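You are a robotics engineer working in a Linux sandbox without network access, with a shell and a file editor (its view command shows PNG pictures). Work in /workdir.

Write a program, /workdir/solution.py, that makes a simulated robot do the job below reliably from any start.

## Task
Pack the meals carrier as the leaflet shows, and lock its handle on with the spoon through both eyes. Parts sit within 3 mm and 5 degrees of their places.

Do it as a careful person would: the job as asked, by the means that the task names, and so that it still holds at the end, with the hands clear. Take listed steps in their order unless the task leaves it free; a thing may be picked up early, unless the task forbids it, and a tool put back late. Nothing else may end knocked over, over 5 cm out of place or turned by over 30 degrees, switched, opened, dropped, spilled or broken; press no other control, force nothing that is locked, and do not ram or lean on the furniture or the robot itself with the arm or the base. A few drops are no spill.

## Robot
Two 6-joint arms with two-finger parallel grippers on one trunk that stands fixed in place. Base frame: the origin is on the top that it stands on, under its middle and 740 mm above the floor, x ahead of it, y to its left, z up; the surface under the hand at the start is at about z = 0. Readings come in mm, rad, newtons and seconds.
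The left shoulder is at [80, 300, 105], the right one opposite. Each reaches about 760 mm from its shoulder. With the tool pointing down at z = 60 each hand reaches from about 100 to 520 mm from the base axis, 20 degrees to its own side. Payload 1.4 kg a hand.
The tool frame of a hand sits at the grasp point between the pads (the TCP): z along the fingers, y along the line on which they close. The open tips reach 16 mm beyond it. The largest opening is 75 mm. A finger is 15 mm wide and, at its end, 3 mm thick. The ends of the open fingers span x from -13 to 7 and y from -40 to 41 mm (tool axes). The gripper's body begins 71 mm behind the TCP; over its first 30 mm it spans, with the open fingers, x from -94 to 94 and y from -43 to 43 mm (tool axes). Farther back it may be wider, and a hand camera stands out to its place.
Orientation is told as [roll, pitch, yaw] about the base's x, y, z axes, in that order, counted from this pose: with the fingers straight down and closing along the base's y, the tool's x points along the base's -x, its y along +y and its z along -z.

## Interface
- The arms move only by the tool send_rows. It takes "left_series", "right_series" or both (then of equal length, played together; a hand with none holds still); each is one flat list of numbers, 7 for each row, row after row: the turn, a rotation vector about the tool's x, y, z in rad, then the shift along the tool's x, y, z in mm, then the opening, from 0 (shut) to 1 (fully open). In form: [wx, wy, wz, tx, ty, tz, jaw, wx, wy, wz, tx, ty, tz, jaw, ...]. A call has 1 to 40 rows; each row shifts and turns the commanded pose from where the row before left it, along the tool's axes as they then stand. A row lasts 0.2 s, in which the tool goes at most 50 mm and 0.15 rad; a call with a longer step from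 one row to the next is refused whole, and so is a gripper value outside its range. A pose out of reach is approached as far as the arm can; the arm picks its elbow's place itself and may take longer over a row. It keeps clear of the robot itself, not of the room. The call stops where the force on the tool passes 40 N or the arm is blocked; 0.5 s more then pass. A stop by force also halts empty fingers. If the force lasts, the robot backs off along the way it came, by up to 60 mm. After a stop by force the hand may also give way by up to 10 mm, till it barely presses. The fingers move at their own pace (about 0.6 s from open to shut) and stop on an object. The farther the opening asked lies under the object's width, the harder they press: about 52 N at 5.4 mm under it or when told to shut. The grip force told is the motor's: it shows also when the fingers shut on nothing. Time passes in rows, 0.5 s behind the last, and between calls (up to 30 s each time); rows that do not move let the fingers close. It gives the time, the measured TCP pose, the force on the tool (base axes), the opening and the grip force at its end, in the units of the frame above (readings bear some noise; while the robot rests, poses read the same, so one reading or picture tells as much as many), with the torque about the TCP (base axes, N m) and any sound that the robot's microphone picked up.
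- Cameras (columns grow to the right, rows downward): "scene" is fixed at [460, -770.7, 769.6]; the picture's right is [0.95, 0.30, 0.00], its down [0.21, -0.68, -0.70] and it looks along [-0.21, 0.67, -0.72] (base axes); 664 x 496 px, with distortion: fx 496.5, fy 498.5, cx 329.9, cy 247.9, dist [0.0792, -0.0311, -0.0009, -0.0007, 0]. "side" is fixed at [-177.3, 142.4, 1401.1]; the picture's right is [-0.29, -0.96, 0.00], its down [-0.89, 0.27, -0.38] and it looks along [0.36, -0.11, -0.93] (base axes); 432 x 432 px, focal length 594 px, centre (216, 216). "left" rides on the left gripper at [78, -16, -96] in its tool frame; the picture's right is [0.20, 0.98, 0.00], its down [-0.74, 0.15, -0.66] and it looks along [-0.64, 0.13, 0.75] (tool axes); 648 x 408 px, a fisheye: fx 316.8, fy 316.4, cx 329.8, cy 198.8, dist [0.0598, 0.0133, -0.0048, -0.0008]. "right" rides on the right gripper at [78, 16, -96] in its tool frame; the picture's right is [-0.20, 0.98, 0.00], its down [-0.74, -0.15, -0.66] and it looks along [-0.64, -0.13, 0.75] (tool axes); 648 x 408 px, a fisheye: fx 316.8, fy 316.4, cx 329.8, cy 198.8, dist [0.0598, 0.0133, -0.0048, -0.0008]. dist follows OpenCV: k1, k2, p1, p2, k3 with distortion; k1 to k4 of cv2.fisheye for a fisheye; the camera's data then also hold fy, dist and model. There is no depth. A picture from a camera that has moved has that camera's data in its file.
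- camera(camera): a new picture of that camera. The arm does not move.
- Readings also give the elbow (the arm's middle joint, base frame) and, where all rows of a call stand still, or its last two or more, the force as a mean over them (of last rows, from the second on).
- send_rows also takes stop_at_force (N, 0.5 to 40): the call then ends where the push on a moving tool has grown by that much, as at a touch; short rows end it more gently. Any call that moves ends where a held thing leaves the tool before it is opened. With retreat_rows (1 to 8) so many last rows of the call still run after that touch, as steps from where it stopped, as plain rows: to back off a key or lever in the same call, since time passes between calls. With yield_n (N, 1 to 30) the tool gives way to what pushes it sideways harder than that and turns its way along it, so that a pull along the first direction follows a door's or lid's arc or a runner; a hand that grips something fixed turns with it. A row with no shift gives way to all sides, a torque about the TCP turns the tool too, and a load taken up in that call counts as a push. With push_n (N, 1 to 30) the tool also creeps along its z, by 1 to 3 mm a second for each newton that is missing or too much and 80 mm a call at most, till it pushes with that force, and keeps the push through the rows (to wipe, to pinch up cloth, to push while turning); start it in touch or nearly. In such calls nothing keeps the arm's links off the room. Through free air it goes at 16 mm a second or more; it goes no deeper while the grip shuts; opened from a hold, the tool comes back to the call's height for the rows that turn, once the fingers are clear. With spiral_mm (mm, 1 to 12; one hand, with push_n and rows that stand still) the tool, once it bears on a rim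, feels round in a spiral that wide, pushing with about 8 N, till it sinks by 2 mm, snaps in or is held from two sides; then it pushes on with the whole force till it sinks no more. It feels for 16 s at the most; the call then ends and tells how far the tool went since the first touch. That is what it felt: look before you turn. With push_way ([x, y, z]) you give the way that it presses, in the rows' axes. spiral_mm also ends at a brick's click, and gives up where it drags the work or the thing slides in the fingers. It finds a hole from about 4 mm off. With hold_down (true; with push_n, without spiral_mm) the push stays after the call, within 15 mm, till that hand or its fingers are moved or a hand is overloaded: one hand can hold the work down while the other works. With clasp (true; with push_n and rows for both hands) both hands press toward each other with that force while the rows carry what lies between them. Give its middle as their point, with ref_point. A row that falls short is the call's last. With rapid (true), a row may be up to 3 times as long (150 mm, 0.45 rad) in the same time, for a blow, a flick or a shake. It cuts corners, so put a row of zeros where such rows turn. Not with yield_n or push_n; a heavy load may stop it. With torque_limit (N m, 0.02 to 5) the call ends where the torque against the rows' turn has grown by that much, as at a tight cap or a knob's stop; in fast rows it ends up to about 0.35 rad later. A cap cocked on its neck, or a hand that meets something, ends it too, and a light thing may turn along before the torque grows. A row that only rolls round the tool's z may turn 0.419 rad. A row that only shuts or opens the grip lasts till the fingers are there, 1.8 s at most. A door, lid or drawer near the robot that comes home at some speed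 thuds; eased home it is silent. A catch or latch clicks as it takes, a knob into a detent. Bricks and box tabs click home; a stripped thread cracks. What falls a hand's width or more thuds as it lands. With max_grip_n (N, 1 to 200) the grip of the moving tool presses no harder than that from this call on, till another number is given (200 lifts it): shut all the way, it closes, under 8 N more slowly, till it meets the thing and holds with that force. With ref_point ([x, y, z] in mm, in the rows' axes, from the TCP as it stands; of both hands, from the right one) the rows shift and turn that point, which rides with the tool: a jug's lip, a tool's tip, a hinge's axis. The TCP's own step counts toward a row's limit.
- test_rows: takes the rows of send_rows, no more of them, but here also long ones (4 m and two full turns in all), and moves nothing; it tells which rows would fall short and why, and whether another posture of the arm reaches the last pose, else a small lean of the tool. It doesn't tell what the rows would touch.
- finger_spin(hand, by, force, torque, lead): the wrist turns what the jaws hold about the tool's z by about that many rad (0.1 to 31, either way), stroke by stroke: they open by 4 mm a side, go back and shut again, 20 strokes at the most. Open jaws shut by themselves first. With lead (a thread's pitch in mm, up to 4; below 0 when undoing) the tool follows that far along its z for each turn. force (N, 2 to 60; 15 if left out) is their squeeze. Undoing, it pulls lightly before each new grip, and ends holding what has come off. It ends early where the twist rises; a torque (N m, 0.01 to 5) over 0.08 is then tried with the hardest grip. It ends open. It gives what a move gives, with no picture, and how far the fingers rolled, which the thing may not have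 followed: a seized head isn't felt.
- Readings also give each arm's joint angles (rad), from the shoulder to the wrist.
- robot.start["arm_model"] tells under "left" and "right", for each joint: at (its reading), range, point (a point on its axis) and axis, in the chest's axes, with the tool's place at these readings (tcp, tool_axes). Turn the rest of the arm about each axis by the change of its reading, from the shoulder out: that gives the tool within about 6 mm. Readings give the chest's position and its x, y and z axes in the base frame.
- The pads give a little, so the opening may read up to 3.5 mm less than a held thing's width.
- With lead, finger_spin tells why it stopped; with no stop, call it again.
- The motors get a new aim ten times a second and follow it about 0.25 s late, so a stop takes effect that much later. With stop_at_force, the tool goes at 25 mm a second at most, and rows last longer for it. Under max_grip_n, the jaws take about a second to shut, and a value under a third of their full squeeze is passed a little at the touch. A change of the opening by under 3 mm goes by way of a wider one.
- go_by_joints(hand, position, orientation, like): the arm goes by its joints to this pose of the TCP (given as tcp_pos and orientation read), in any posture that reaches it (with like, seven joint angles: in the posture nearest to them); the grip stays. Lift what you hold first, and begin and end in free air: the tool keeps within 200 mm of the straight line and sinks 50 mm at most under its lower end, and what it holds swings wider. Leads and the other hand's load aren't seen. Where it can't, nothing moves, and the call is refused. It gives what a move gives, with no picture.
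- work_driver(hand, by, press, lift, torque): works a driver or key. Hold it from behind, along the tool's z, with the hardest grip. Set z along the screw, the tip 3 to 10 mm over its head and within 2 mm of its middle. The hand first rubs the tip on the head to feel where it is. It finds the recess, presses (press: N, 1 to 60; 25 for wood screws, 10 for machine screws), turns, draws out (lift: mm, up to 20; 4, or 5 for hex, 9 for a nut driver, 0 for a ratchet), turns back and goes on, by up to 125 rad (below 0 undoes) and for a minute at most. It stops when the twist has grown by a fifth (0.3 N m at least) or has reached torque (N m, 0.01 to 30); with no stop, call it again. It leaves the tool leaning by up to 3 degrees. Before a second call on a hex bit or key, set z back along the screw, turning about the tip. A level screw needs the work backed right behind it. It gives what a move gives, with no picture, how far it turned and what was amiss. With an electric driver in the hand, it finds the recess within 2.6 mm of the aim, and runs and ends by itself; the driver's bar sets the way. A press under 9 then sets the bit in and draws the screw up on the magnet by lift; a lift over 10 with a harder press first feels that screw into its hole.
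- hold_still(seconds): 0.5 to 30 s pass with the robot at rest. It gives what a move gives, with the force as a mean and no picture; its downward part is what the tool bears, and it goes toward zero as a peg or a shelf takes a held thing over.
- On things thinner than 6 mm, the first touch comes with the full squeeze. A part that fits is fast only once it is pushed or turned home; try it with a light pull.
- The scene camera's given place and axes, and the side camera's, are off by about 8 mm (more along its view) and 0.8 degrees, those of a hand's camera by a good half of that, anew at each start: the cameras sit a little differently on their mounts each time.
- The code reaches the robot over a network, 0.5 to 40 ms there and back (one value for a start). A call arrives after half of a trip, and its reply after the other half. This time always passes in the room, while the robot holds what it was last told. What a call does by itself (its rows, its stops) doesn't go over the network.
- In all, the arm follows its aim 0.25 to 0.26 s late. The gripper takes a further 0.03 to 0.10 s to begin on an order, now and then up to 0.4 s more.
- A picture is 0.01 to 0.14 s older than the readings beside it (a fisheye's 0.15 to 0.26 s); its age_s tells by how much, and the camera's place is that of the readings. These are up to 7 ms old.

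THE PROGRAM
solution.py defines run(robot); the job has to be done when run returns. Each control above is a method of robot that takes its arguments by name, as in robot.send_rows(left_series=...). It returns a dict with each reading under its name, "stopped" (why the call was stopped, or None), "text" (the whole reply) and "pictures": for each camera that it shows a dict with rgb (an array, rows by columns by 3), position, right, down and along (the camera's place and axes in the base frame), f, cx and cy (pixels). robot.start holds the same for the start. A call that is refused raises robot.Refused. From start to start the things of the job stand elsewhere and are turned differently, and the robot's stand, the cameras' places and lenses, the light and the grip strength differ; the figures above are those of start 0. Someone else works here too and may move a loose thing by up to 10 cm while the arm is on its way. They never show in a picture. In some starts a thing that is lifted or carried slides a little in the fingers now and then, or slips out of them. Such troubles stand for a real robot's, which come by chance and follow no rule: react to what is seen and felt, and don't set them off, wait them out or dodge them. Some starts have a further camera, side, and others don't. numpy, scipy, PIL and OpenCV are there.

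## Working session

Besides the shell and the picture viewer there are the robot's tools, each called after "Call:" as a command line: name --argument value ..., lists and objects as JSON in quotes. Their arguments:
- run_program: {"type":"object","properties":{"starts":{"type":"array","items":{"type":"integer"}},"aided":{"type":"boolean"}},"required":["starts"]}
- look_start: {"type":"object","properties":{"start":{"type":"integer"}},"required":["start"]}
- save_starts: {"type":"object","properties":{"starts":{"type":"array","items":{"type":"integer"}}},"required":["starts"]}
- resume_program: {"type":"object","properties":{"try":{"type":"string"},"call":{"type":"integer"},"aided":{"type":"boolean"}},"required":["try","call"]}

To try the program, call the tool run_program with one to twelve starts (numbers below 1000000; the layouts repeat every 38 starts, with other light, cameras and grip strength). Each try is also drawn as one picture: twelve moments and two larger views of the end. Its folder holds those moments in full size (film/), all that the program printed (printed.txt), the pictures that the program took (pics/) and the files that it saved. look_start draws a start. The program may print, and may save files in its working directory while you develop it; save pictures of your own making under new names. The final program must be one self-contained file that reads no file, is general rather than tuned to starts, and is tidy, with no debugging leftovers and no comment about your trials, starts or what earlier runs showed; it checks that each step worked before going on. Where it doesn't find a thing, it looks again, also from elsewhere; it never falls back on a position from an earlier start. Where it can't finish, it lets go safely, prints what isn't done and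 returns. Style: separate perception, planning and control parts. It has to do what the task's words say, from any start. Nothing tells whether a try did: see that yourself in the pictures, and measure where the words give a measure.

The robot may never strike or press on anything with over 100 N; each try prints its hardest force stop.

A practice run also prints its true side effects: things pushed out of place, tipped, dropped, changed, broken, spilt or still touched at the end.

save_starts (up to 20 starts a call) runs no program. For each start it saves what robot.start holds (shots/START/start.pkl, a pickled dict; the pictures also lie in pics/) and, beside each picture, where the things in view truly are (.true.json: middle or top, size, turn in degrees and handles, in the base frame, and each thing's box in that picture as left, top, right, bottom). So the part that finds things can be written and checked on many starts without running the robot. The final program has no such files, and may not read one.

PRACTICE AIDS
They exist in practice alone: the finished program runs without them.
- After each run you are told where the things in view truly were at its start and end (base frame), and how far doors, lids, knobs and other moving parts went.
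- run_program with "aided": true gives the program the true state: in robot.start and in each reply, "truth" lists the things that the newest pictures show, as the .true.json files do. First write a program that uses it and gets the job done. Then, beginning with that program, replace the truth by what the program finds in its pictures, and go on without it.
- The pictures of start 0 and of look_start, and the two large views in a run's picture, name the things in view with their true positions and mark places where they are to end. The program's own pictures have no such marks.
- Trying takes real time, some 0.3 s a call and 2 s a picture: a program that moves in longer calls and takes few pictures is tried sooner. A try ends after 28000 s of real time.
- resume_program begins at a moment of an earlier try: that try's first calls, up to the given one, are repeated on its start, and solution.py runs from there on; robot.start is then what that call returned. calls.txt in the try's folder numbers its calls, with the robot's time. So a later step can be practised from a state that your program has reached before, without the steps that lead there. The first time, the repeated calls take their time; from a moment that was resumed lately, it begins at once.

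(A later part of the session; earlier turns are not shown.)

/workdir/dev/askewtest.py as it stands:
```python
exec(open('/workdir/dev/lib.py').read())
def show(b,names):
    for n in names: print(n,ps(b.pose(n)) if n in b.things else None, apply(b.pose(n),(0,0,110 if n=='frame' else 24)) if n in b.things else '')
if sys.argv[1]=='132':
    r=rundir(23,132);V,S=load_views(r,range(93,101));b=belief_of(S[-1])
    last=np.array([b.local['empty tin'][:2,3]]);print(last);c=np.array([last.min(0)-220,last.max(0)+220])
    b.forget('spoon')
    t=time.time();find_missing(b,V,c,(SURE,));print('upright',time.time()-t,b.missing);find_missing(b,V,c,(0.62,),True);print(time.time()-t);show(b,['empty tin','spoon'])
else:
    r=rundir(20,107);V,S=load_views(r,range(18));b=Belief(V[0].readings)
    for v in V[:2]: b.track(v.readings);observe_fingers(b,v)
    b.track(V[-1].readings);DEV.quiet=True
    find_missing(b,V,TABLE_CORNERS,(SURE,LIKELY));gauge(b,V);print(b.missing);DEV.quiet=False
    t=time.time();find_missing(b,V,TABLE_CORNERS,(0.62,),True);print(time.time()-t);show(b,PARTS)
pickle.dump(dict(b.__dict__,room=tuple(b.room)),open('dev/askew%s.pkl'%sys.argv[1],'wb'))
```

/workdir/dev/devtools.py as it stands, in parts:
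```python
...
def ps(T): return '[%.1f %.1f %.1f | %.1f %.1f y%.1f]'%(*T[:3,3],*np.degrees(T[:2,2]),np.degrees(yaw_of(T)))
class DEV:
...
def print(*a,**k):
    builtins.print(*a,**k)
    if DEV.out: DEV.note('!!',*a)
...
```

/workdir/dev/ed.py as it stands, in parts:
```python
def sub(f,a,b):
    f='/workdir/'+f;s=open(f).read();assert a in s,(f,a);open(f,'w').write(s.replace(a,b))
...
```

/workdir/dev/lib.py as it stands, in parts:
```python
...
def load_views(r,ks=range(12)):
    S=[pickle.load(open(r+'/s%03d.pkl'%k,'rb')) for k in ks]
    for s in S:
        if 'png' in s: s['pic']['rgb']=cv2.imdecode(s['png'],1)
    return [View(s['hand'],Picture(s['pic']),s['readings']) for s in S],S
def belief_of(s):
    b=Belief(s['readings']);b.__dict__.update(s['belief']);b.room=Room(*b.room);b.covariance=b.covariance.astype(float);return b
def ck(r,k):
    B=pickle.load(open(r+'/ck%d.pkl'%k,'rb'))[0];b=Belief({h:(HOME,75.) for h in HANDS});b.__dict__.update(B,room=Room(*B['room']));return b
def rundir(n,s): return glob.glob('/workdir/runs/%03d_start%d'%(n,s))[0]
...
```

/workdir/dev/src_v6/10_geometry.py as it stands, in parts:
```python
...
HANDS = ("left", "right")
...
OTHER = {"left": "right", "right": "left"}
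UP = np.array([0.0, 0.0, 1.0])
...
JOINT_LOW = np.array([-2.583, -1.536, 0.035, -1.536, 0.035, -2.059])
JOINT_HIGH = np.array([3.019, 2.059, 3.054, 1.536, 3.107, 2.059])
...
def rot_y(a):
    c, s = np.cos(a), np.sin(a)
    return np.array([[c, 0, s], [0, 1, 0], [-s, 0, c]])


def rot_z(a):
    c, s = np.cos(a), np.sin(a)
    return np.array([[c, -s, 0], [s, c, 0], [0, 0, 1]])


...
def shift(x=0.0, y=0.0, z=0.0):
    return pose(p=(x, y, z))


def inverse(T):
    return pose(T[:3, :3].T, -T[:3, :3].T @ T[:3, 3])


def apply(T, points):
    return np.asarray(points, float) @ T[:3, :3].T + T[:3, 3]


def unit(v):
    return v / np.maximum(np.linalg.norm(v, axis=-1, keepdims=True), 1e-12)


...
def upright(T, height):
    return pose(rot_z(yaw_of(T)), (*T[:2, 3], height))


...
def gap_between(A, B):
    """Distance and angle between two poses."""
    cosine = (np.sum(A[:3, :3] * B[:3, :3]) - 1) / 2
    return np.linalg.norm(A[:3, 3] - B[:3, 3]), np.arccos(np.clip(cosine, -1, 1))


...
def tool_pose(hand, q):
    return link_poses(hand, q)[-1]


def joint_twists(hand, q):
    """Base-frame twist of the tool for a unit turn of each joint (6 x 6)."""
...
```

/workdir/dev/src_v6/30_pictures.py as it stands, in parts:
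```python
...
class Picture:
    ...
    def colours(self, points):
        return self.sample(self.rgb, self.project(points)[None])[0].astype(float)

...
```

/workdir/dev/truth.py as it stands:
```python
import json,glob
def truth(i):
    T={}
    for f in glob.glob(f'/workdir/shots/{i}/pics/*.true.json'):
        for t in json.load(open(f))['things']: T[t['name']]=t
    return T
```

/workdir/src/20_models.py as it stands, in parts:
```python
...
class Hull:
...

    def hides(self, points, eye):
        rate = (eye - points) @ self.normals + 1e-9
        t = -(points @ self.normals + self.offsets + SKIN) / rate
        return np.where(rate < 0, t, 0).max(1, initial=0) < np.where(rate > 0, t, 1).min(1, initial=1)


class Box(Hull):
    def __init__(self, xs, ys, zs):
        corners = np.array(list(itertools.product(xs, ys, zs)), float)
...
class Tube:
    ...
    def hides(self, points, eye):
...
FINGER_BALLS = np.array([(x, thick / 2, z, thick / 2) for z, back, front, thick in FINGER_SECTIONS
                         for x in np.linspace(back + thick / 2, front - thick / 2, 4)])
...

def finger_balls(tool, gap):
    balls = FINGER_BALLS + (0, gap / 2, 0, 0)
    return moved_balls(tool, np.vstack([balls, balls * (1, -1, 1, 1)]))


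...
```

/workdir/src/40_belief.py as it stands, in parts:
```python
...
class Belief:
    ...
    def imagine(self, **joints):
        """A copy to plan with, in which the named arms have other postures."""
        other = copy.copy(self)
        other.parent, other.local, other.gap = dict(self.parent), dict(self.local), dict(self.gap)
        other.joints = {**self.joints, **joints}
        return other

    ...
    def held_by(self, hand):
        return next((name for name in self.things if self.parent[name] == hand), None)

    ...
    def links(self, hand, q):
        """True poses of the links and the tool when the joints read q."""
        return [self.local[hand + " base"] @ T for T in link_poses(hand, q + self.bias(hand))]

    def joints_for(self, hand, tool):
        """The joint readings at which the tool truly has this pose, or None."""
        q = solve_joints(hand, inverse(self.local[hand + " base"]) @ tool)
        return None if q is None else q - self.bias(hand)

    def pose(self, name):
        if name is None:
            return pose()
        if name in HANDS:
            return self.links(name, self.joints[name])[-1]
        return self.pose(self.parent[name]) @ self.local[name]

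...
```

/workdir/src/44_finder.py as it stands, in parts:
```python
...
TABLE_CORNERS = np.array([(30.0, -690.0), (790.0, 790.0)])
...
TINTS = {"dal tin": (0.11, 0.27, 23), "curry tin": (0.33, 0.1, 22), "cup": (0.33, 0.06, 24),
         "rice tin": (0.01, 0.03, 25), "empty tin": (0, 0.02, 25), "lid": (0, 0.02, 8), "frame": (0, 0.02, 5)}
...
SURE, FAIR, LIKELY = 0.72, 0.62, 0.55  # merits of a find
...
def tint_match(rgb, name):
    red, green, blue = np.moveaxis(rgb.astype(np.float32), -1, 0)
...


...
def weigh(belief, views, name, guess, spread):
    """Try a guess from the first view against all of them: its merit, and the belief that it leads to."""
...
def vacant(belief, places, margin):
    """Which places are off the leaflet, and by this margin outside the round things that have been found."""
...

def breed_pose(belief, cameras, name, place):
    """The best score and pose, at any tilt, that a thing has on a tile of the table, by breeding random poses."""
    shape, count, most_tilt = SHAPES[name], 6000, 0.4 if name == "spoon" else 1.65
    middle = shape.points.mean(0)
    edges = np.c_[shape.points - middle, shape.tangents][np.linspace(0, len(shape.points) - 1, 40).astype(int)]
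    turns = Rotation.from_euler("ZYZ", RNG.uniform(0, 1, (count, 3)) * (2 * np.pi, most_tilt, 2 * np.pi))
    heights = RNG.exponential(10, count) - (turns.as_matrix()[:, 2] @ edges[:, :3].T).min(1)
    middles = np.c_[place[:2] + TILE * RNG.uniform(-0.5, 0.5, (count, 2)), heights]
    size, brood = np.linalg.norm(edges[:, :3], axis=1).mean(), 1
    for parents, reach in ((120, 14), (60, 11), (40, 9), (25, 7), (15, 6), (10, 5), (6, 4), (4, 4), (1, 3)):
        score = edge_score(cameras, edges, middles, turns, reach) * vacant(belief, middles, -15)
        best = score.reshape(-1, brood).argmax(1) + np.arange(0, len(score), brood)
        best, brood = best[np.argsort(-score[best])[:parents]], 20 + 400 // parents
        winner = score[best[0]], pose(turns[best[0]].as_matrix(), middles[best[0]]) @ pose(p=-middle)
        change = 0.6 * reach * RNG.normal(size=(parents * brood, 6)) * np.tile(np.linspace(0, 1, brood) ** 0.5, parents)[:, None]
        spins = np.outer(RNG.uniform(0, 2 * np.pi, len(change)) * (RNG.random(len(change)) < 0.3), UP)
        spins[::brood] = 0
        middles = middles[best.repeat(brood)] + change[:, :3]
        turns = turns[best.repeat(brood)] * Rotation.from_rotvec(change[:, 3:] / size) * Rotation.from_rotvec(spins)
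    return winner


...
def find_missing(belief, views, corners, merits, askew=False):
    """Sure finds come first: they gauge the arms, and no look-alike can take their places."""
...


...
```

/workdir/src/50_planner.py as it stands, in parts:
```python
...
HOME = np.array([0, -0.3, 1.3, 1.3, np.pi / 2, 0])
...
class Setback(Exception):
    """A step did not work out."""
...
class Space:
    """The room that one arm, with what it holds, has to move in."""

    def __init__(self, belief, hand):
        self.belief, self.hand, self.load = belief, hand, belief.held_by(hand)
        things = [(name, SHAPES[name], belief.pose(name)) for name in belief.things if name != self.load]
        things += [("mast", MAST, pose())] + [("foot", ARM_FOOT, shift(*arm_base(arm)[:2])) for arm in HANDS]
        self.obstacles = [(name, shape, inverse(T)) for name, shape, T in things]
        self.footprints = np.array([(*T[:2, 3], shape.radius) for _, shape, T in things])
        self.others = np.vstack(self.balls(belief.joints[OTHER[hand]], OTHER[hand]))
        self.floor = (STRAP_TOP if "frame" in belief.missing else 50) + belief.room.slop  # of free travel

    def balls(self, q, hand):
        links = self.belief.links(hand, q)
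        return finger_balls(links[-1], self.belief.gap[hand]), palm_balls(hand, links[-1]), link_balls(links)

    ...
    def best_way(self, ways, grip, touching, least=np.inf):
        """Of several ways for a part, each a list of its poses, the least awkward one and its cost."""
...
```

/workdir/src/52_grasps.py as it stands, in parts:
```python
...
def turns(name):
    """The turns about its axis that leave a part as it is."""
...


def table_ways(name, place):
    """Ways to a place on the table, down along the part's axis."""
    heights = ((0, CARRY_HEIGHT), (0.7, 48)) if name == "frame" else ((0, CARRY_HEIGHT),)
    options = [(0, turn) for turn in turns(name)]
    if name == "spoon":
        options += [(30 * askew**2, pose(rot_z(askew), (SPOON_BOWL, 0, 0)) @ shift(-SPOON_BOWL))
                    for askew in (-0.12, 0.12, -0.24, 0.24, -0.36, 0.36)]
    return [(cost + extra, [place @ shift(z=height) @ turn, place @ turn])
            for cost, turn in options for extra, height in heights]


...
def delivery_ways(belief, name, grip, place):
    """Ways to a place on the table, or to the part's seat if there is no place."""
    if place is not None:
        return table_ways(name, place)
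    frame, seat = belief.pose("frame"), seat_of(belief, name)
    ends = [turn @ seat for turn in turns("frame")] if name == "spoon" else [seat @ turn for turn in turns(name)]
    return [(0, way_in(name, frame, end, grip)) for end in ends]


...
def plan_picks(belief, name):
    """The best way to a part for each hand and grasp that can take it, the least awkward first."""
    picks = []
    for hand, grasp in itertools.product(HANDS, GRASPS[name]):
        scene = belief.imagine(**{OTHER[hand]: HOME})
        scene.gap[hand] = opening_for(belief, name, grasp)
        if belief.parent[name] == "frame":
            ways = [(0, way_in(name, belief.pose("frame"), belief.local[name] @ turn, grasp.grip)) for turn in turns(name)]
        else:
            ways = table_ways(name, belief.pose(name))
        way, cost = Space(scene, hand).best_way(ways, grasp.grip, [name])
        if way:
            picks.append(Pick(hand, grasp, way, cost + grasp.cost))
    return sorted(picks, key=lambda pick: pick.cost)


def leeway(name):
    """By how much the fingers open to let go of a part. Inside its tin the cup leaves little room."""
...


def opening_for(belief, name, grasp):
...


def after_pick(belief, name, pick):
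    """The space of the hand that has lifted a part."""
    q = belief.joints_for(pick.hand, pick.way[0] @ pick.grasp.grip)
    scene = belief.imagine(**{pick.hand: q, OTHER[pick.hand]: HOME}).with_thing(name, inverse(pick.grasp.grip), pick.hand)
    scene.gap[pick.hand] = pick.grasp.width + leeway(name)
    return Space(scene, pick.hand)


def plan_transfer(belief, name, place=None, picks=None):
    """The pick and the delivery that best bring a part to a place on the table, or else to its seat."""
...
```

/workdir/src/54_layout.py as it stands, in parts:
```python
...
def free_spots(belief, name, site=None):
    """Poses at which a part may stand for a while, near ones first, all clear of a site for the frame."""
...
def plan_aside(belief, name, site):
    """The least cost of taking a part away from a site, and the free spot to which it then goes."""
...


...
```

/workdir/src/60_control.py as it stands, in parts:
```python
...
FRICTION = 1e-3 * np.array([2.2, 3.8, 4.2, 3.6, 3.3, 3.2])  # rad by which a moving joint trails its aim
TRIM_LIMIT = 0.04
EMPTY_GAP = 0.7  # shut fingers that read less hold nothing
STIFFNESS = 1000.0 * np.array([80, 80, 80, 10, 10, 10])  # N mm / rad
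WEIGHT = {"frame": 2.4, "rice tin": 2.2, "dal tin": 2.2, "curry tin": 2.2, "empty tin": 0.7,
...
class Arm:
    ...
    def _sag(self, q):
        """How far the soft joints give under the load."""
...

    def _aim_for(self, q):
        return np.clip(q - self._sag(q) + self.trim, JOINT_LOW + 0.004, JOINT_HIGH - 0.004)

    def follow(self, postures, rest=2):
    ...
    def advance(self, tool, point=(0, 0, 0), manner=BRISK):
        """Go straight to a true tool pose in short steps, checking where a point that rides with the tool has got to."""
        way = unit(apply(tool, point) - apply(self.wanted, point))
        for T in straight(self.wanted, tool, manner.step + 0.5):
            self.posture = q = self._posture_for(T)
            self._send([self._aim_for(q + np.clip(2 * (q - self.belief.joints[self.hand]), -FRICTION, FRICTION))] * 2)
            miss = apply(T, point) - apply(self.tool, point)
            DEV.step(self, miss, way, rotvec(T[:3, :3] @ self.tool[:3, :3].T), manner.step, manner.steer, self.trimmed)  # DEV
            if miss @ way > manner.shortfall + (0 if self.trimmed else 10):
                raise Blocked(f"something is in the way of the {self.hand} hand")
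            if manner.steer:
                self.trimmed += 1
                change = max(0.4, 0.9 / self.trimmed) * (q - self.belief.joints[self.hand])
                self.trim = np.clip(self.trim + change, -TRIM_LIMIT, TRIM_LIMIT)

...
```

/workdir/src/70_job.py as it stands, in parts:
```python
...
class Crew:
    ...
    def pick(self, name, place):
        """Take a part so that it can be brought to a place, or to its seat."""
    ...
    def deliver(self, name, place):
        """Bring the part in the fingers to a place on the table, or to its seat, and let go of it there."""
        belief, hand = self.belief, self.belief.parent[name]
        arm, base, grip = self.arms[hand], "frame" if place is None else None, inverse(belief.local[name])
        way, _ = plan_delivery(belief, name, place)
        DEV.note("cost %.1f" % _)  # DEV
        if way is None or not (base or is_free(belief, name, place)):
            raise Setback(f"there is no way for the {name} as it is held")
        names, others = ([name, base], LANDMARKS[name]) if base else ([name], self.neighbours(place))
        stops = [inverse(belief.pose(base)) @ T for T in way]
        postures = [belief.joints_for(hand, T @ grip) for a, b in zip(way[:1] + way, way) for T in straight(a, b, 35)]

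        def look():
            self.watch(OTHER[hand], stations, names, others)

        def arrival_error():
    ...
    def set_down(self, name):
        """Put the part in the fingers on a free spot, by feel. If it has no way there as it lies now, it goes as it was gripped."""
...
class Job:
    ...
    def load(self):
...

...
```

View /workdir/dev/a.png

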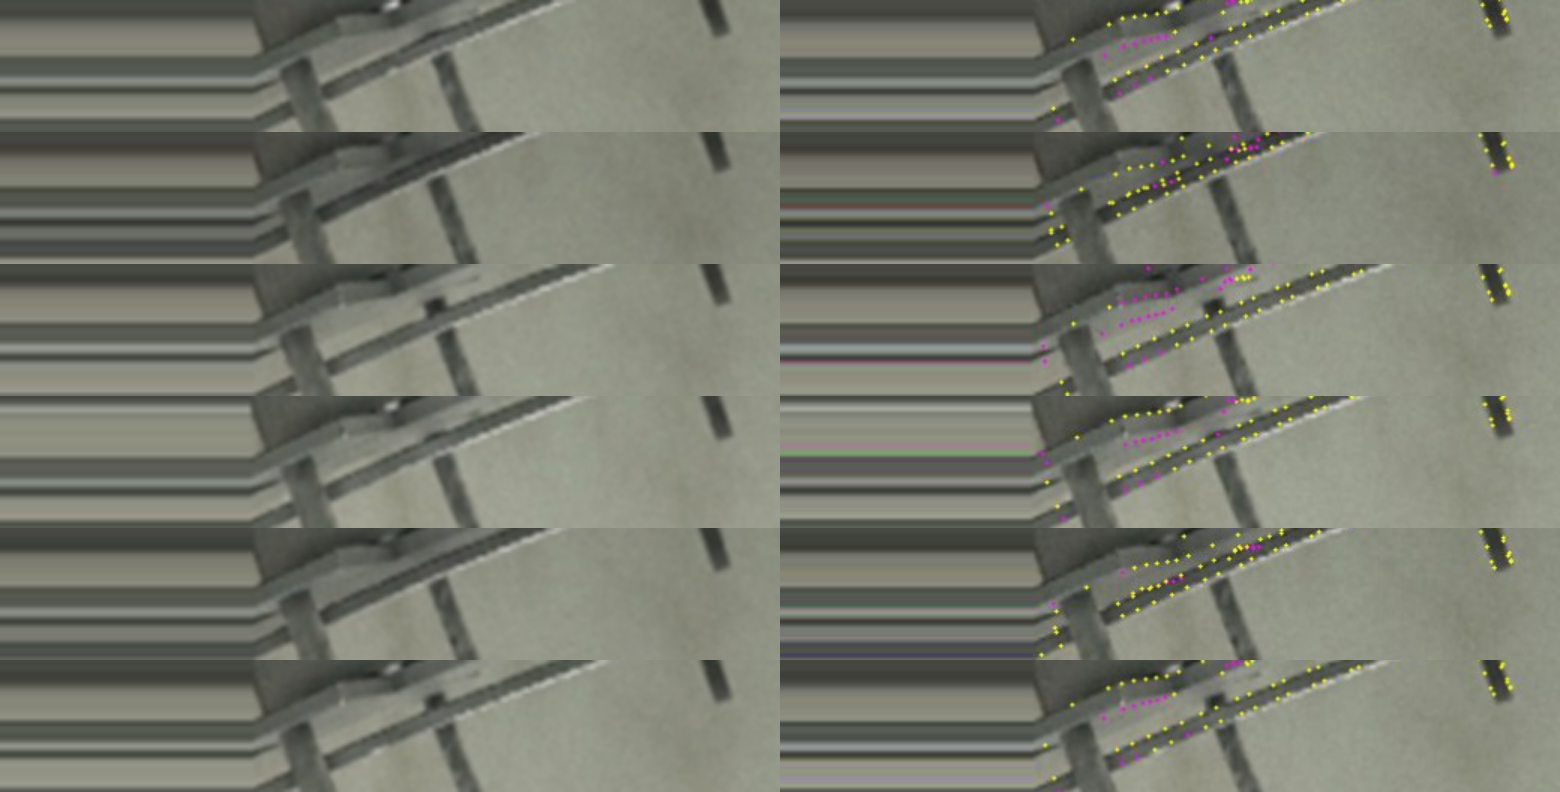

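```bash
cd /workdir && W=230 dev/tr 24 107 0 330 0 | head -40; echo; W=230 dev/tr 24 145 0 420 0 | head -50
```

```text
 0 == ck0 call 0
 143 FOUND frame(176,428,-16)~88 dal t(124,134,0)~3 curry(311,641,0)~4 empty(171,-58,0)~1 cup(346,257,0)~3 lid(519,581,0)~4 handl(388,388,60)~4 spoon(457,86,-66)~3 rest(456,88,113)~3 leafl(659,282,-94)~3 missing ['rice tin']
 143 ERRAND frame [285.0 80.0 0.0 | 0.0 0.0 y-46.8]
 189 gate [ 0.7 -0.1 -0. ] 7
 192 right grip 2.9
 194 !! REPLY t=193.6 stopped in row 2 (right hand): the arm was blocked; the commanded pose is now the measured one {'stops so far': 1, 'stopped in row 2 (right hand)': 'the arm was blocked; the commanded pose is now the measured
 194 !! Setback: the right arm stopped: stopped in row 2 (right hand): the arm was blocked; the commanded pose is now the measured one
 194 == ck1 call 61
 241 FOUND frame(181,367,-16)~87 rice (148,482,0)~2 dal t(124,134,0)~3 curry(311,641,0)~3 empty(171,-58,0)~1 cup(346,257,0)~3 lid(519,581,0)~3 handl(388,388,60)~4 spoon(457,86,-66)~3 rest(456,88,113)~3 leafl(659,282,-94)~3 missing
 241 ERRAND frame [285.0 80.0 0.0 | 0.0 0.0 y-46.8]
 241 cost 0.7
 280 gate [ 0.4 -0.2 -2. ] 2
 282 held [284.7 80.3 0.8 | 0.0 -0.1 y-46.5]
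 291 == ck2 call 108
 291 layout tot 10.5 frame(285,80,-76) frame(300,60,76) [2.8 1.6 0.9 0.9 0.1 3.1 0.8 0.6 3.8]
 291 ERRAND frame [285.0 80.0 0.0 | 0.0 0.0 y-76.3]

 0 == ck0 call 0
 136 FOUND frame(176,419,152)~76 dal t(123,135,0)~3 curry(311,642,0)~5 empty(169,-57,0)~3 cup(345,257,0)~2 lid(519,581,0)~3 handl(387,388,60)~3 spoon(455,85,-66)~1 rest(454,88,113)~2 leafl(658,281,-94)~2 missing ['rice tin']
 136 ERRAND frame [285.0 140.0 0.0 | 0.0 0.0 y152.8]
 184 gate [ 0.8 -0.2 0.4] 7
 187 right grip 2.9
 188 !! REPLY t=188.2 stopped in row 2 (right hand): the arm was blocked; the commanded pose is now the measured one {'stops so far': 1, 'stopped in row 2 (right hand)': 'the arm was blocked; the commanded pose is now the measured
 188 !! Setback: the right arm stopped: stopped in row 2 (right hand): the arm was blocked; the commanded pose is now the measured one
 188 == ck1 call 60
 192 !! REPLY t=191.5 stopped in row 2 (right hand): the arm was blocked; the commanded pose is now the measured one {'stops so far': 2, 'stopped in row 2 (right hand)': 'the arm was blocked; the commanded pose is now the measured
 192 !! Setback: the right arm stopped: stopped in row 2 (right hand): the arm was blocked; the commanded pose is now the measured one
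 192 == ck2 call 63
 201 !! REPLY t=201.4 None {'the left upper arm leant on something, up to 13 N': '', 'stops so far': 2}
 209 !! REPLY t=208.6 None {'the left upper arm leant on something, up to 11 N': '', 'stops so far': 2}
 216 !! REPLY t=215.7 None {'the left upper arm leant on something, up to 10 N': '', 'stops so far': 2}
 222 !! REPLY t=222.5 None {'the left upper arm leant on something, up to 6 N': '', 'stops so far': 2}
 228 FOUND frame(184,407,151)~77 dal t(123,134,0)~3 curry(311,642,0)~5 empty(169,-57,0)~3 cup(345,257,0)~2 lid(519,581,0)~3 handl(387,388,60)~3 spoon(455,86,-66)~1 rest(454,88,113)~2 leafl(658,282,-94)~2 missing ['rice tin']
 228 !! Setback: not found: rice tin
 228 == ck3 call 79
 248 !! REPLY t=248.5 stopped in row 3 (right hand): the arm was blocked; the commanded pose is now the measured one {'stops so far': 3, 'stopped in row 3 (right hand)': 'the arm was blocked; the commanded pose is now the measured
 248 !! Setback: the right arm stopped: stopped in row 3 (right hand): the arm was blocked; the commanded pose is now the measured one
 248 == ck4 call 80
 274 !! REPLY t=274.3 None {'the left upper arm leant on something, up to 9 N': '', 'stops so far': 3}
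 282 !! REPLY t=282.1 None {'the left upper arm leant on something, up to 5 N': '', 'stops so far': 3}
 299 !! REPLY t=298.9 None {'the left upper arm leant on something, up to 6 N': '', 'stops so far': 3}
 299 FOUND frame(191,408,150)~77 dal t(123,134,0)~3 curry(311,642,0)~5 empty(169,-57,0)~3 cup(345,257,0)~2 lid(519,581,0)~3 handl(387,388,60)~3 spoon(455,86,-66)~1 rest(454,88,113)~2 leafl(658,282,-94)~2 missing ['rice tin']
 299 !! Setback: not found: rice tin
 299 == ck5 call 97
 314 !! REPLY t=314.1 stopped in row 3 (right hand): the arm was blocked; the commanded pose is now the measured one {'stops so far': 4, 'stopped in row 3 (right hand)': 'the arm was blocked; the commanded pose is now the measured
 314 !! Setback: the right arm stopped: stopped in row 3 (right hand): the arm was blocked; the commanded pose is now the measured one
 314 == ck6 call 98
 417 FOUND frame(287,139,150)~2 rice (149,483,151)~4 dal t(123,135,0)~3 curry(311,642,0)~4 empty(169,-57,0)~3 cup(345,257,0)~2 lid(519,581,0)~3 handl(387,388,60)~3 spoon(455,86,-66)~1 rest(454,88,113)~2 leafl(658,282,-94)~1064 mis
 417 layout tot 9.9 frame(285,140,-179) frame(310,50,74) [2.9 1.1 0.9 0.9 0.1 3.1 0.9 0.6 3.4]
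 417 ERRAND frame [285.0 140.0 0.0 | 0.0 0.0 y-179.7]
```

```bash
cd /workdir && export OMP_NUM_THREADS=1 OPENBLAS_NUM_THREADS=1; python - <<'E'
exec(open('/workdir/dev/lib.py').read())
for st in (107,145):
    r=rundir(24,st);log=pickle.load(open(r+'/log.pkl','rb'))[0]
    for e in log:
        if e[6]=='frame' and e[1]=='right' and e[0]<(215 if st==107 else 330):
            d,a=gap_between(tool_pose('right',e[2]),tool_pose('right',e[3]));print(st,'%.1f'%e[0],'dev %.1f mm %.3f'%(d,a),(e[2]-e[3])*1e3,e[4])
    b=ck(r,1);print(ps(b.pose('frame')),b.joints['right'],apply(b.local['frame'],(0,0,20)))
E
```

```text
107 193.6 dev 38.0 mm 0.115 [  2.39 -16.09 -20.24 -80.8   -0.49  25.38] [0.1, -1.0, -1.0]
107 194.7 dev 0.2 mm 0.002 [ 0.7  -0.12  0.21  0.68  2.54 -0.07] [-0.4, 0.2, 0.6]
107 195.5 dev 36.2 mm 0.109 [  0.34 -18.73 -15.86 -76.03  -5.49  26.8 ] [0.5, -1.1, -3.2]
107 196.5 dev 39.5 mm 0.114 [ -0.67 -32.63  -6.91 -77.05  -7.21  21.9 ] [-0.1, 0.7, -3.2]
107 197.4 dev 36.1 mm 0.108 [ -0.3  -25.7   -9.39 -75.05 -11.26  23.88] [-0.3, 0.9, -2.3]
107 198.4 dev 37.1 mm 0.108 [ -1.76 -32.39  -6.31 -71.65 -12.02  23.52] [1.1, 2.2, -1.9]
107 199.3 dev 35.7 mm 0.103 [ -2.25 -31.86  -7.15 -66.38 -17.42  22.51] [0.1, 0.7, -2.0]
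107 200.3 dev 36.1 mm 0.104 [ -0.23 -33.73  -7.35 -65.79  -9.32  21.59] [0.4, 1.2, -1.4]
107 201.2 dev 35.3 mm 0.100 [ -1.61 -32.85 -10.86 -58.95 -11.39  18.68] [0.6, 0.7, -2.3]
[176.7 428.9 45.1 | 4.8 -44.6 y-16.2] [ 1.19  0.42  1.84 -0.56  1.37  0.4 ] [ 87.87  59.49 160.35]
145 188.2 dev 43.0 mm 0.142 [  3.94 -18.59 -18.87 -95.38   0.55  29.28] [-0.5, 0.1, -0.8]
145 189.3 dev 0.2 mm 0.002 [ 0.5   0.31 -0.37  0.82  2.35  0.15] [0.0, -0.4, -0.6]
145 190.1 dev 41.1 mm 0.132 [  1.43 -21.58 -17.72 -83.34  -0.83  29.72] [-1.0, -0.7, -3.6]
145 191.5 dev 49.0 mm 0.156 [ -3.76 -28.48 -19.09 -98.59  -2.    32.78] [0.7, -0.1, 0.8]
145 192.6 dev 0.1 mm 0.001 [-0.51 -0.33  0.51  0.21 -1.58  0.1 ] [0.2, -1.0, -0.7]
145 193.4 dev 39.3 mm 0.128 [  0.3  -19.05 -17.32 -83.37  -2.55  27.46] [0.0, 0.2, -3.1]
145 248.5 dev 43.2 mm 0.141 [  3.4  -20.24 -19.97 -89.6  -19.54  29.13] [-0.4, -0.7, 0.4]
145 249.6 dev 0.3 mm 0.002 [-0.19  0.04  0.28  0.5  -0.35 -1.79] [-0.3, -0.3, 0.5]
145 250.4 dev 39.7 mm 0.132 [ -0.57 -18.49 -17.68 -85.87  -1.03  29.09] [1.5, -1.2, -3.3]
145 314.1 dev 42.4 mm 0.138 [  2.59 -21.09 -19.16 -86.73 -15.95  27.96] [-0.2, -0.7, 0.3]
145 315.2 dev 0.1 mm 0.002 [ 0.5   0.17 -0.6   1.2   2.36  0.18] [0.7, 0.0, -0.6]
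145 316.0 dev 40.0 mm 0.132 [ -0.35 -19.23 -17.98 -85.01  -1.84  27.44] [-0.9, -0.6, -1.5]
145 324.1 dev 22.3 mm 0.069 [ -1.39 -18.3  -19.51 -30.94 -11.4    6.05] [-0.9, -1.2, -3.9]
145 325.1 dev 22.0 mm 0.071 [ -4.39 -22.57 -11.47 -35.73 -15.1    7.79] [1.5, 2.2, -1.1]
145 326.0 dev 21.3 mm 0.073 [ -4.14 -23.85  -5.5  -42.18 -17.23  10.  ] [0.6, 1.6, -2.2]
145 327.0 dev 21.8 mm 0.071 [ -2.31 -21.59 -11.12 -37.11 -16.13   4.52] [0.7, 0.4, -1.3]
145 327.9 dev 22.2 mm 0.070 [ -2.63 -16.43 -19.   -33.93 -11.13   3.86] [0.5, -0.3, -1.7]
145 328.8 dev 21.6 mm 0.069 [ -1.34 -17.14 -16.01 -35.1   -9.91   7.5 ] [0.7, 0.9, -1.7]
145 329.8 dev 21.4 mm 0.074 [ -4.17 -21.04  -6.97 -44.24 -17.36  13.95] [0.3, 0.3, -1.7]
[177.2 419.5 38.5 | 0.5 -38.4 y152.8] [ 1.35  0.38  1.96 -0.8   1.79  0.38] [135.31  57.53 120.97]
```

```bash
cd /workdir && export OMP_NUM_THREADS=1 OPENBLAS_NUM_THREADS=1; cp -r src dev/src_v7; python - <<'E'
exec(open('/workdir/dev/lib.py').read())
r=rundir(24,145)
ks=[k for k in range(18,30)]
V,S=load_views(r,ks)
s=[s for s in S if s['t']>140][0];b=belief_of(s);b.tried=[];b.joints={h:HOME for h in HANDS};print(ps(b.pose('frame')))
def droop(hand,q,local):
    centre, weight = apply(tool_pose(hand, q) @ local, (0, 0, 20)), -2.4 * UP
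    d=np.r_[weight, np.cross(centre, weight)] @ joint_twists(hand, q) / STIFFNESS
    return gap_between(tool_pose(hand,q),tool_pose(hand,q+d))
picks=plan_picks(b,'frame')
spots=free_spots(b,'frame',upright(b.pose('frame'),0))
for p in picks:
    q=b.joints_for(p.hand,p.way[-1]@p.grasp.grip)
    c=min(plan_transfer(b,'frame',sp,[p]).cost for sp in spots[::2])
    print(p.hand,p.grasp.width,'%.1f'%p.cost,'tot %.1f'%c,np.round(droop(p.hand,q,inverse(p.grasp.grip)),3),q)
E
```

```text
[176.9 419.2 38.3 | 0.3 -38.2 y152.8]
right 3 0.0 tot 4.4 [37.4   0.12] [1.26 0.45 1.42 0.15 1.48 0.39]
right 3 0.1 tot 0.4 [40.33  0.13] [ 1.29  0.37  1.66 -0.17  1.58  0.4 ]
right 3 0.1 tot 0.1 [42.16  0.14] [ 1.32  0.35  1.84 -0.48  1.68  0.4 ]
right 3 0.2 tot 0.2 [42.65  0.14] [ 1.35  0.38  1.97 -0.79  1.79  0.38]
right 3 1.3 tot 1.3 [41.73  0.14] [ 1.38  0.46  2.04 -1.12  1.89  0.33]
right 20 1.4 tot 1.5 [31.46  0.12] [ 1.1   0.56  1.37  0.17  0.57 -1.18]
right 20 1.4 tot 1.5 [28.54  0.12] [ 1.06  0.6   1.43 -0.06  0.38 -1.07]
right 20 1.8 tot 3.1 [33.55  0.12] [ 1.14  0.54  1.31  0.33  0.77 -1.22]
right 20 2.1 tot 2.1 [24.77  0.12] [ 1.03  0.68  1.5  -0.55  0.22 -0.75]
left 20 2.6 tot 2.6 [8.59 0.05] [ 0.86 -0.7   2.21  1.21  2.15 -0.11]
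right 3 3.0 tot 3.0 [39.6   0.14] [ 1.41  0.59  2.05 -1.43  1.97  0.26]
right 20 3.3 tot inf [33.15  0.11] [1.16 0.59 1.18 0.6  1.28 1.84]
left 20 3.8 tot 3.8 [10.32  0.06] [ 0.84 -0.52  2.12  1.32  2.16 -0.01]
right 20 5.5 tot inf [34.66  0.12] [ 1.2   0.55  1.22  0.46  0.98 -1.22]
left 20 6.3 tot 6.3 [7.13 0.04] [ 0.84 -0.9   2.31  1.1   2.11 -0.22]
```

```bash
cd /workdir && export OMP_NUM_THREADS=1 OPENBLAS_NUM_THREADS=1; python - <<'E'
exec(open('/workdir/dev/ed.py').read())
# fingers: both ends of their stroke
sub('src/20_models.py','''def finger_balls(tool, gap):
    balls = FINGER_BALLS + (0, gap / 2, 0, 0)
''','''def finger_balls(tool, gaps):
    balls = np.vstack([FINGER_BALLS + (0, gap / 2, 0, 0) for gap in gaps])
''')
sub('src/20_models.py','''    def hides(self, points, eye):
        return np.any([solid.hides(points, eye) for solid in self.solids], axis=0)
''','''    def hides(self, points, eye):
        return np.any([solid.hides(points, eye) for solid in self.solids], axis=0)

    def footprint(self, T):
        """Middle and radius of a circle on the table that covers the thing in this pose."""
        lean = T[:2, 2] * self.points[:, 2].max() / 2
        return (*(T[:2, 3] + lean), self.radius + np.linalg.norm(lean))
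''')
sub('src/50_planner.py','''    """The room that one arm, with what it holds, has to move in."""

    def __init__(self, belief, hand):
        self.belief, self.hand, self.load = belief, hand, belief.held_by(hand)
''','''    """The room that one arm, with what it holds, has to move in. Its fingers stay as they are, or take the given openings."""

    def __init__(self, belief, hand, openings=()):
        self.belief, self.hand, self.load = belief, hand, belief.held_by(hand)
        self.openings = {hand: openings or [belief.gap[hand]], OTHER[hand]: [belief.gap[OTHER[hand]]]}
''')
sub('src/50_planner.py','np.array([(*T[:2, 3], shape.radius) for _, shape, T in things])','np.array([shape.footprint(T) for _, shape, T in things])')
sub('src/50_planner.py','finger_balls(links[-1], self.belief.gap[hand])','finger_balls(links[-1], self.openings[hand])')
sub('src/52_grasps.py','''        scene = belief.imagine(**{OTHER[hand]: HOME})
        scene.gap[hand] = opening_for(belief, name, grasp)
''','''        space = Space(belief.imagine(**{OTHER[hand]: HOME}), hand, (grasp.width, opening_for(belief, name, grasp)))
''')
sub('src/52_grasps.py','way, cost = Space(scene, hand).best_way(ways, grasp.grip, [name])','way, cost = space.best_way(ways, grasp.grip, [name])')
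sub('src/52_grasps.py','''    scene.gap[pick.hand] = pick.grasp.width + leeway(name)
    return Space(scene, pick.hand)''','''    return Space(scene, pick.hand, (pick.grasp.width, pick.grasp.width + leeway(name)))''')
sub('src/52_grasps.py','''    scene = belief.imagine(**{OTHER[hand]: HOME})
    scene.gap[hand] += leeway(name)
    return Space(scene, hand).best_way(''','''    space = Space(belief.imagine(**{OTHER[hand]: HOME}), hand, (belief.gap[hand], belief.gap[hand] + leeway(name)))
    return space.best_way(''')
# lead limit
sub('src/60_control.py','''TRIM_LIMIT = 0.04
''','''TRIM_LIMIT = 0.04
MOST_LEAD = 31.0  # mm; the robot takes a tool that rests much farther from its command for blocked
''')
sub('src/60_control.py','''        return np.clip(q - self._sag(q) + self.trim, JOINT_LOW + 0.004, JOINT_HIGH - 0.004)
''','''        return np.clip(q + (self.trim - self._sag(q)) / (1 + self._lag(q) / MOST_LEAD), JOINT_LOW + 0.004, JOINT_HIGH - 0.004)
''')
sub('src/60_control.py','''    def _aim_for(self, q):
''','''    def _lag(self, q):
        """By how many mm the tool has to fall short, since the command may not lead it any farther."""
        lead = gap_between(tool_pose(self.hand, q), tool_pose(self.hand, q + self.trim - self._sag(q)))[0]
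        return max(0.0, lead - MOST_LEAD)

    def _aim_for(self, q):
''')
sub('src/60_control.py','if miss @ way > manner.shortfall + (0 if self.trimmed else 10):','if miss @ way > manner.shortfall + self._lag(q) + (0 if self.trimmed else 10):')
sub('src/70_job.py','''            raise Setback(f"there is no way for the {name} as it is held")''','''            self.set_down(name)
            raise Setback(f"there was no way for the {name} as it was held")''')
E
grep -n "finger_balls" src/*.py; python - <<'E'
exec(open('/workdir/dev/lib.py').read())
r=rundir(24,145);V,S=load_views(r,range(148,156));b=belief_of(S[-1]);print(b.missing,b.local['cup'][:3,3],[s['t'] for s in S])
DEV.quiet=True
for yaw in range(0,360,20):
    R=rot_z(np.radians(yaw))@rot_y(np.pi/2);g=pose(R,(155,23,23.8))@shift(z=-13.5)
    order=sorted(V,key=lambda v:v is not V[5])
    m,t=weigh(b,order,'cup',g,(6,6,6,.08,.08,0));print(yaw,'%.2f'%m,ps(t.pose('cup')) if t else '',DEV.lk)
E
```

```text
src/20_models.py:233:def finger_balls(tool, gaps):
src/50_planner.py:39:        return finger_balls(links[-1], self.openings[hand]), palm_balls(hand, links[-1]), link_balls(links)
['cup'] [313.2   58.78 136.07] [912.2, 915.7, 920.2, 925.4, 931.1, 935.6, 939.2, 943.5]
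0 0.00 [117.0 13.6 22.2 | 53.9 18.5 y-168.7]  t0.01 f-1.08/43
20 0.00 [118.3 12.3 21.0 | 53.8 18.6 y-160.7]  t0.01 f-1.10/32
40 0.00 [139.3 16.6 18.6 | 50.7 21.5 y-150.0]  t0.00 f-0.92/64
60 0.00 [147.2 11.2 22.9 | 26.8 49.4 y-119.6]  t0.00 f-0.98/49
80 0.00 [147.0 12.8 16.3 | 21.7 52.4 y-103.8]  t0.00 f-1.12/48
100 0.00 [154.7 9.9 26.5 | -17.0 54.4 y-76.6]  t0.00 f-0.78/35
120 0.00 [155.3 10.6 26.1 | -17.8 54.2 y-65.6]  t0.00 f-0.59/36
140 0.00 [162.5 20.7 12.4 | -42.1 38.8 y137.4]  t0.00 f-0.48/39
160 0.00 [175.4 22.6 28.0 | -56.2 8.0 y-14.4]  t0.01 f-1.27/83
180 0.82 [166.5 29.9 20.4 | -54.0 -18.4 y-171.0]  t0.46 f-0.94/93
200 0.82 [166.5 29.4 20.5 | -53.9 -18.5 y-160.6]  t0.45 f-0.94/94
220 0.00 [161.7 29.4 13.5 | -49.5 -28.9 y35.9]  t0.05 f-0.90/93
240 0.00   t0.05 f-0.90/93
260 0.00 [149.0 36.5 22.9 | -4.0 -57.2 y83.9]  t0.05 f-0.70/24
280 0.00 [147.6 36.2 14.2 | 10.0 -55.9 y-79.8]  t0.12 f-0.69/27
300 0.00 [156.4 35.1 5.0 | 23.4 -51.7 y117.1]  t0.23 f-1.16/29
320 0.00   t0.23 f-1.16/29
340 0.00   t0.23 f-1.16/29
```

```bash
cd /workdir && export OMP_NUM_THREADS=1 OPENBLAS_NUM_THREADS=1; cat src/30_pictures.py | sed -n 1,100p; sed -n 1,110p src/10_geometry.py
```

```text
# =============================================================================
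# Perception: pictures and the fit of a shape to their edges
# =============================================================================

EDGE_BINS = 12
GLOW = 0.7  # pixels by which a bright face overlaps a black one


class Picture:
    """One camera image, with its lens and its edge maps."""

    def __init__(self, data):
        self.rgb = np.ascontiguousarray(data["rgb"])
        self.height, self.width = self.rgb.shape[:2]
        self.focal = np.array([data["f"], data.get("fy", data["f"])])
        self.centre = np.array([data["cx"], data["cy"]]) - 0.5
        self.dist = data.get("dist")
        self.fisheye = data.get("model") == "fisheye"
        axes = np.array([data["right"], data["down"], data["along"]], float).T
        left, _, right = np.linalg.svd(axes)
        self.told_pose = pose(left @ right, data["position"])
        mix = np.array([[0.33, 0.34, 0.33], [-1.0, 1.3, -0.3], [0.4, 0.3, -0.7]], np.float32)
        self.tones = cv2.transform(self.rgb.astype(np.float32), mix)

    def project(self, points):
        """Pixels of points given in the camera's axes."""
        xy, z = points[..., :2], points[..., 2:]
        if self.fisheye:
            r = np.maximum(np.linalg.norm(xy, axis=-1, keepdims=True), 1e-9)
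            angle = np.minimum(np.arctan2(r, z), 1.7)
            a, (k1, k2, k3, k4) = angle**2, self.dist[:4]
            xy = xy / r * angle * (1 + a * (k1 + a * (k2 + a * (k3 + a * k4))))
        else:
            xy = np.clip(xy / np.maximum(z, 1.0), -1.2, 1.2)
            if self.dist is not None:
                k1, k2, p1, p2, k3 = self.dist
                x, y = xy[..., 0], xy[..., 1]
                a = x * x + y * y
                k = 1 + a * (k1 + a * (k2 + a * k3))
                xy = np.stack([x * k + 2 * p1 * x * y + p2 * (a + 2 * x * x),
                               y * k + 2 * p2 * x * y + p1 * (a + 2 * y * y)], -1)
        return xy * self.focal + self.centre

    def contains(self, pixels, border=4):
        u, v = pixels[..., 0], pixels[..., 1]
        return (u > border) & (u < self.width - 1 - border) & (v > border) & (v < self.height - 1 - border)

    def sample(self, image, pixels):
        return cv2.remap(image, pixels.astype(np.float32), None, cv2.INTER_LINEAR,
                         borderMode=cv2.BORDER_REPLICATE)

    def colours(self, points):
        return self.sample(self.rgb, self.project(points)[None])[0].astype(float)

    def distances(self):
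        """For each edge direction, the distance of every pixel to the nearest such edge, in tenths of a pixel."""
        smooth = cv2.GaussianBlur(self.tones, (0, 0), 1.0)
        gain = 100 / (cv2.GaussianBlur(self.tones[..., 0], (0, 0), 3) + 25)
        gx, gy = cv2.Sobel(smooth, -1, 1, 0), cv2.Sobel(smooth, -1, 0, 1)
        xx, yy, xy = (gx * gx).sum(2), (gy * gy).sum(2), (gx * gy).sum(2)
        angle, size = 0.5 * np.arctan2(2 * xy, xx - yy), np.sqrt(xx + yy) * gain
        edges = cv2.Canny((size * np.cos(angle)).astype(np.int16), (size * np.sin(angle)).astype(np.int16),
                          18, 34, L2gradient=True) > 0
        distances = np.full((EDGE_BINS, self.height, self.width), 255, np.uint8)
        for k in range(EDGE_BINS):
            blank = ~edges | (np.abs(wrap(angle - k * np.pi / EDGE_BINS, np.pi)) > 0.33)
            distance = cv2.distanceTransform(blank.astype(np.uint8), cv2.DIST_L2, 3)
            distances[k, 1:-1, 1:-1] = np.minimum(10 * distance[1:-1, 1:-1] + 0.5, 255)
        return distances

    def index_of(self, pixels):
        """Places in a flat edge map; what lies outside the picture gets its blank border."""
        u = np.clip(pixels[..., 0] + 0.5, 0, self.width - 1).astype(int)
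        return u + self.width * np.clip(pixels[..., 1] + 0.5, 0, self.height - 1).astype(int)

    def edge_nearness(self, index, normals, reach):
        """1 on an edge with such a normal, falling to 0 at so many pixels from it."""
        bins = np.rint(np.arctan2(normals[..., 1], normals[..., 0]) * (EDGE_BINS / np.pi)).astype(int)
        distance = self.distances.take(index + bins * self.height * self.width, mode="wrap")
        return np.maximum(0, 1 - distance * np.float32(0.1 / reach))

    def edges_across(self, pixels, normals, spread):
        """Offset along each normal of the most likely edge, its strength and its signed contrast."""
        offsets = np.arange(-7, 7.01, 0.5)
        along = normals[:, ::-1] * (1, -1)
        grid = pixels[:, None] + offsets[:, None] * normals[:, None]
        profile = sum(self.sample(self.tones, grid + k * along[:, None]) for k in (-2, -1, 0, 1, 2)) / 5
        level = profile[..., 0]
        slope = np.linalg.norm(profile[:, 2:] - profile[:, :-2], axis=2)
        slope = (slope[:, :-2] + 2 * slope[:, 1:-1] + slope[:, 2:]) / 4
        before, here, after = slope[:, :-2], slope[:, 1:-1], slope[:, 2:]
        peak = (here > before) & (here >= after)
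        place = offsets[3:-3] + 0.25 * (after - before) / np.maximum(2 * here - before - after, 1e-6) * peak
        strength = here * 100 / (level.mean(1, keepdims=True) + 25)
        merit = np.where(peak, np.log(np.clip(strength - 2.0, 1e-3, 25)) - 0.5 * (place / spread) ** 2, -1e9)
        rows, best = np.arange(len(pixels)), merit.argmax(1)
        low, high = level[rows, best + 1], level[rows, best + 5]
        return place[rows, best], strength[rows, best] * peak[rows, best], (high - low) / (high + low + 10)

import contextlib
import copy
import functools
import itertools
from collections import namedtuple

import cv2
import numpy as np
from scipy.spatial import ConvexHull
from scipy.spatial.distance import cdist
from scipy.spatial.transform import Rotation

# =============================================================================
# Geometry and kinematics (mm, rad; poses are 4 x 4, twists are shift then turn)
# =============================================================================

HANDS = ("left", "right")
SIDE = {"left": 1, "right": -1}
OTHER = {"left": "right", "right": "left"}
UP = np.array([0.0, 0.0, 1.0])
FINGERS_DOWN = np.diag([-1.0, 1.0, -1.0])
JOINT_LOW = np.array([-2.583, -1.536, 0.035, -1.536, 0.035, -2.059])
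JOINT_HIGH = np.array([3.019, 2.059, 3.054, 1.536, 3.107, 2.059])
FULL_GAP = 75.0


def rot(vector):
    return cv2.Rodrigues(np.asarray(vector, float))[0]


def rotvec(R):
    return cv2.Rodrigues(np.ascontiguousarray(R, float))[0].ravel()


def rot_x(a):
    c, s = np.cos(a), np.sin(a)
    return np.array([[1, 0, 0], [0, c, -s], [0, s, c]])


def rot_y(a):
    c, s = np.cos(a), np.sin(a)
    return np.array([[c, 0, s], [0, 1, 0], [-s, 0, c]])


def rot_z(a):
    c, s = np.cos(a), np.sin(a)
    return np.array([[c, -s, 0], [s, c, 0], [0, 0, 1]])


def pose(R=None, p=(0, 0, 0)):
    T = np.eye(4)
    if R is not None:
        T[:3, :3] = R
    T[:3, 3] = p
    return T


def shift(x=0.0, y=0.0, z=0.0):
    return pose(p=(x, y, z))


def inverse(T):
    return pose(T[:3, :3].T, -T[:3, :3].T @ T[:3, 3])


def apply(T, points):
    return np.asarray(points, float) @ T[:3, :3].T + T[:3, 3]


def unit(v):
    return v / np.maximum(np.linalg.norm(v, axis=-1, keepdims=True), 1e-12)


def wrap(angle, period=2 * np.pi):
    return (angle + period / 2) % period - period / 2


def yaw_of(T):
    return np.arctan2(T[1, 0], T[0, 0])


def tilt_of(T):
    return np.arccos(np.clip(T[2, 2], -1, 1))


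def upright(T, height):
    return pose(rot_z(yaw_of(T)), (*T[:2, 3], height))


def skew(v):
    return np.array([[0, -v[2], v[1]], [v[2], 0, -v[0]], [-v[1], v[0], 0]])


def screw_matrix(turn):
    angle, K = max(np.linalg.norm(turn), 1e-4), skew(turn)
    return np.eye(3) + (1 - np.cos(angle)) / angle**2 * K + (angle - np.sin(angle)) / angle**3 * K @ K


def exp_twist(twist):
    return pose(rot(twist[3:]), screw_matrix(twist[3:]) @ twist[:3])


def log_pose(T):
    turn = rotvec(T[:3, :3])
    return np.r_[np.linalg.solve(screw_matrix(turn), T[:3, 3]), turn]


def adjoint(T):
    A = np.zeros((6, 6))
    A[:3, :3] = A[3:, 3:] = T[:3, :3]
```

```bash
cd /workdir && export OMP_NUM_THREADS=1 OPENBLAS_NUM_THREADS=1; python - <<'E'
exec(open('/workdir/dev/ed.py').read())
sub('src/52_grasps.py','''def table_ways(name, place):
    """Ways to a place on the table, down along the part's axis."""
''','''def lifted(T, grip, height):
    """A pose so far off: along the part's axis, but if that leans, as much upward as the plane of the pads allows."""
    closing, rise = T[:3, :3] @ grip[:3, 1], UP - T[:3, 2]
    return pose(p=height * unit(T[:3, 2] + 0.6 * (rise - rise @ closing * closing))) @ T


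def table_ways(name, place, grip):
    """Ways down to a place on the table."""
''')
sub('src/52_grasps.py','[place @ shift(z=height) @ turn, place @ turn])','[lifted(place @ turn, grip, height), place @ turn])')
sub('src/52_grasps.py','return table_ways(name, place)','return table_ways(name, place, grip)')
sub('src/52_grasps.py','table_ways(name, belief.pose(name))','table_ways(name, belief.pose(name), grasp.grip)')
sub('src/44_finder.py','''def breed_pose(''','''def tint_score(cameras, name, points):
    """For many places at once, how well the best of some pictures shows a thing's colour there."""
    return np.max([tint_match(picture.colours(apply(to_camera, points)), name) for picture, to_camera in cameras], 0)


def breed_pose(''')
sub('src/44_finder.py','''vacant(belief, middles, -15)
''','''vacant(belief, middles, -15)
        if name in TINTS:
            score *= 0.3 + tint_score(cameras, name, middles + turns.apply(TINTS[name][2] * UP - middle))
''')
E
cat >> dev/askewtest.py <<'E'
E
cat > dev/cuptest.py <<'E'
exec(open('/workdir/dev/lib.py').read())
r=rundir(24,145)
for ks,whole in ((range(148,156),0),(range(156,168),1)):
    V,S=load_views(r,ks);b=belief_of(S[-1]);last=np.array([b.local['cup'][:2,3]]);c=TABLE_CORNERS if whole else np.array([last.min(0)-220,last.max(0)+220])
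    t=time.time();find_missing(b,V,c,(FAIR,),True);print(time.time()-t,b.missing,ps(b.local['cup']))
    if not b.missing:
        b.joints={h:HOME for h in HANDS};b.tried=[]
        t=time.time();print([(p.hand,round(p.cost,1)) for p in plan_picks(b,'cup')]);c,sp=plan_aside(b,'cup',upright(b.pose('cup'),0));print(c,ps(sp),time.time()-t)
E
python dev/cuptest.py; python dev/askewtest.py 132 | tail -9; python dev/askewtest.py 107 | tail -22
```

```text
  guess cup s0.38 (122,22) m0.00 t0.28 f-0.20/24
  guess cup s0.34 (123,27) m0.00 t0.00 f-0.61/34
  guess cup s0.21 (452,56) m0.00 t0.07 f1.65/31
  guess cup s0.20 (434,54) m0.00 t0.08 f-0.29/45
  guess cup s0.20 (410,108) m0.00 t0.02 f0.27/65
  guess cup s0.16 (559,236) m0.00 t0.00 f-2.39/12
8.797199249267578 ['cup'] [313.2 58.8 136.1 | 0.0 0.0 y-14.9]
  guess cup s0.39 (158,32) m0.00 t0.06 f-0.05/20
  guess cup s0.34 (389,-638) m0.00 t0.00 f-0.57/32
  guess cup s0.32 (119,18) m0.00 t0.01 f-0.65/28
  guess cup s0.31 (139,-578) m0.00 t0.04 f0.06/45
  guess cup s0.26 (371,-634) m0.00 t0.04 f-0.94/43
  guess cup s0.26 (90,-434) m0.00 t0.00 f-0.94/23
30.813799142837524 ['cup'] [313.2 58.8 136.1 | 0.0 0.0 y-14.9]
  guess spoon s0.39 (504,43) m0.48
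  guess spoon s0.30 (443,-196) m0.00
  guess spoon s0.30 (336,128) m0.00
  guess spoon s0.30 (441,-172) m0.00
  guess spoon s0.28 (453,-172) m0.00
  guess empty tin s0.61 (493,-119) m0.72 t0.90 f1.02/39
14.525581121444702
empty tin [495.1 -122.1 13.4 | 0.4 16.8 y-78.9] [ 495.3  -115.06   36.3 ]
spoon None 
['frame', 'rice tin']
  guess frame s0.43 (177,428) m0.77 t0.98 f0.02/70
  guess rice tin s0.61 (350,-630) m0.00 t0.00 f-0.64/18
  guess rice tin s0.54 (430,-579) m0.00 t0.00 f-1.01/4
  guess rice tin s0.53 (431,-582) m0.00 t0.00 f-0.97/3
  guess rice tin s0.52 (434,-575) m0.00 t0.00 f-1.04/2
  guess rice tin s0.49 (738,74) m0.00 t0.00 f-1.42/8
  guess rice tin s0.48 (351,-570) m0.00 t0.00 f-0.70/19
77.32121062278748
frame [177.1 428.9 43.9 | 4.3 -44.7 y-17.3] [185.34 343.11 112.3 ]
rice tin None 
dal tin [124.3 134.3 0.0 | 0.0 0.0 y0.0] [124.31 134.28  24.  ]
curry tin [311.2 640.9 0.0 | 0.0 0.0 y0.0] [311.19 640.89  24.  ]
empty tin [170.5 -59.1 0.0 | 0.0 0.0 y0.0] [170.51 -59.12  24.  ]
cup [345.7 257.0 0.0 | 0.0 0.0 y0.0] [345.68 256.98  24.  ]
lid [519.1 581.4 0.0 | 0.0 0.0 y0.0] [519.09 581.36  24.  ]
handle [387.6 388.4 0.0 | 0.0 0.0 y60.1] [387.59 388.42  24.  ]
spoon [456.9 85.8 0.0 | 0.0 0.0 y-66.6] [456.93  85.79  24.  ]
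```

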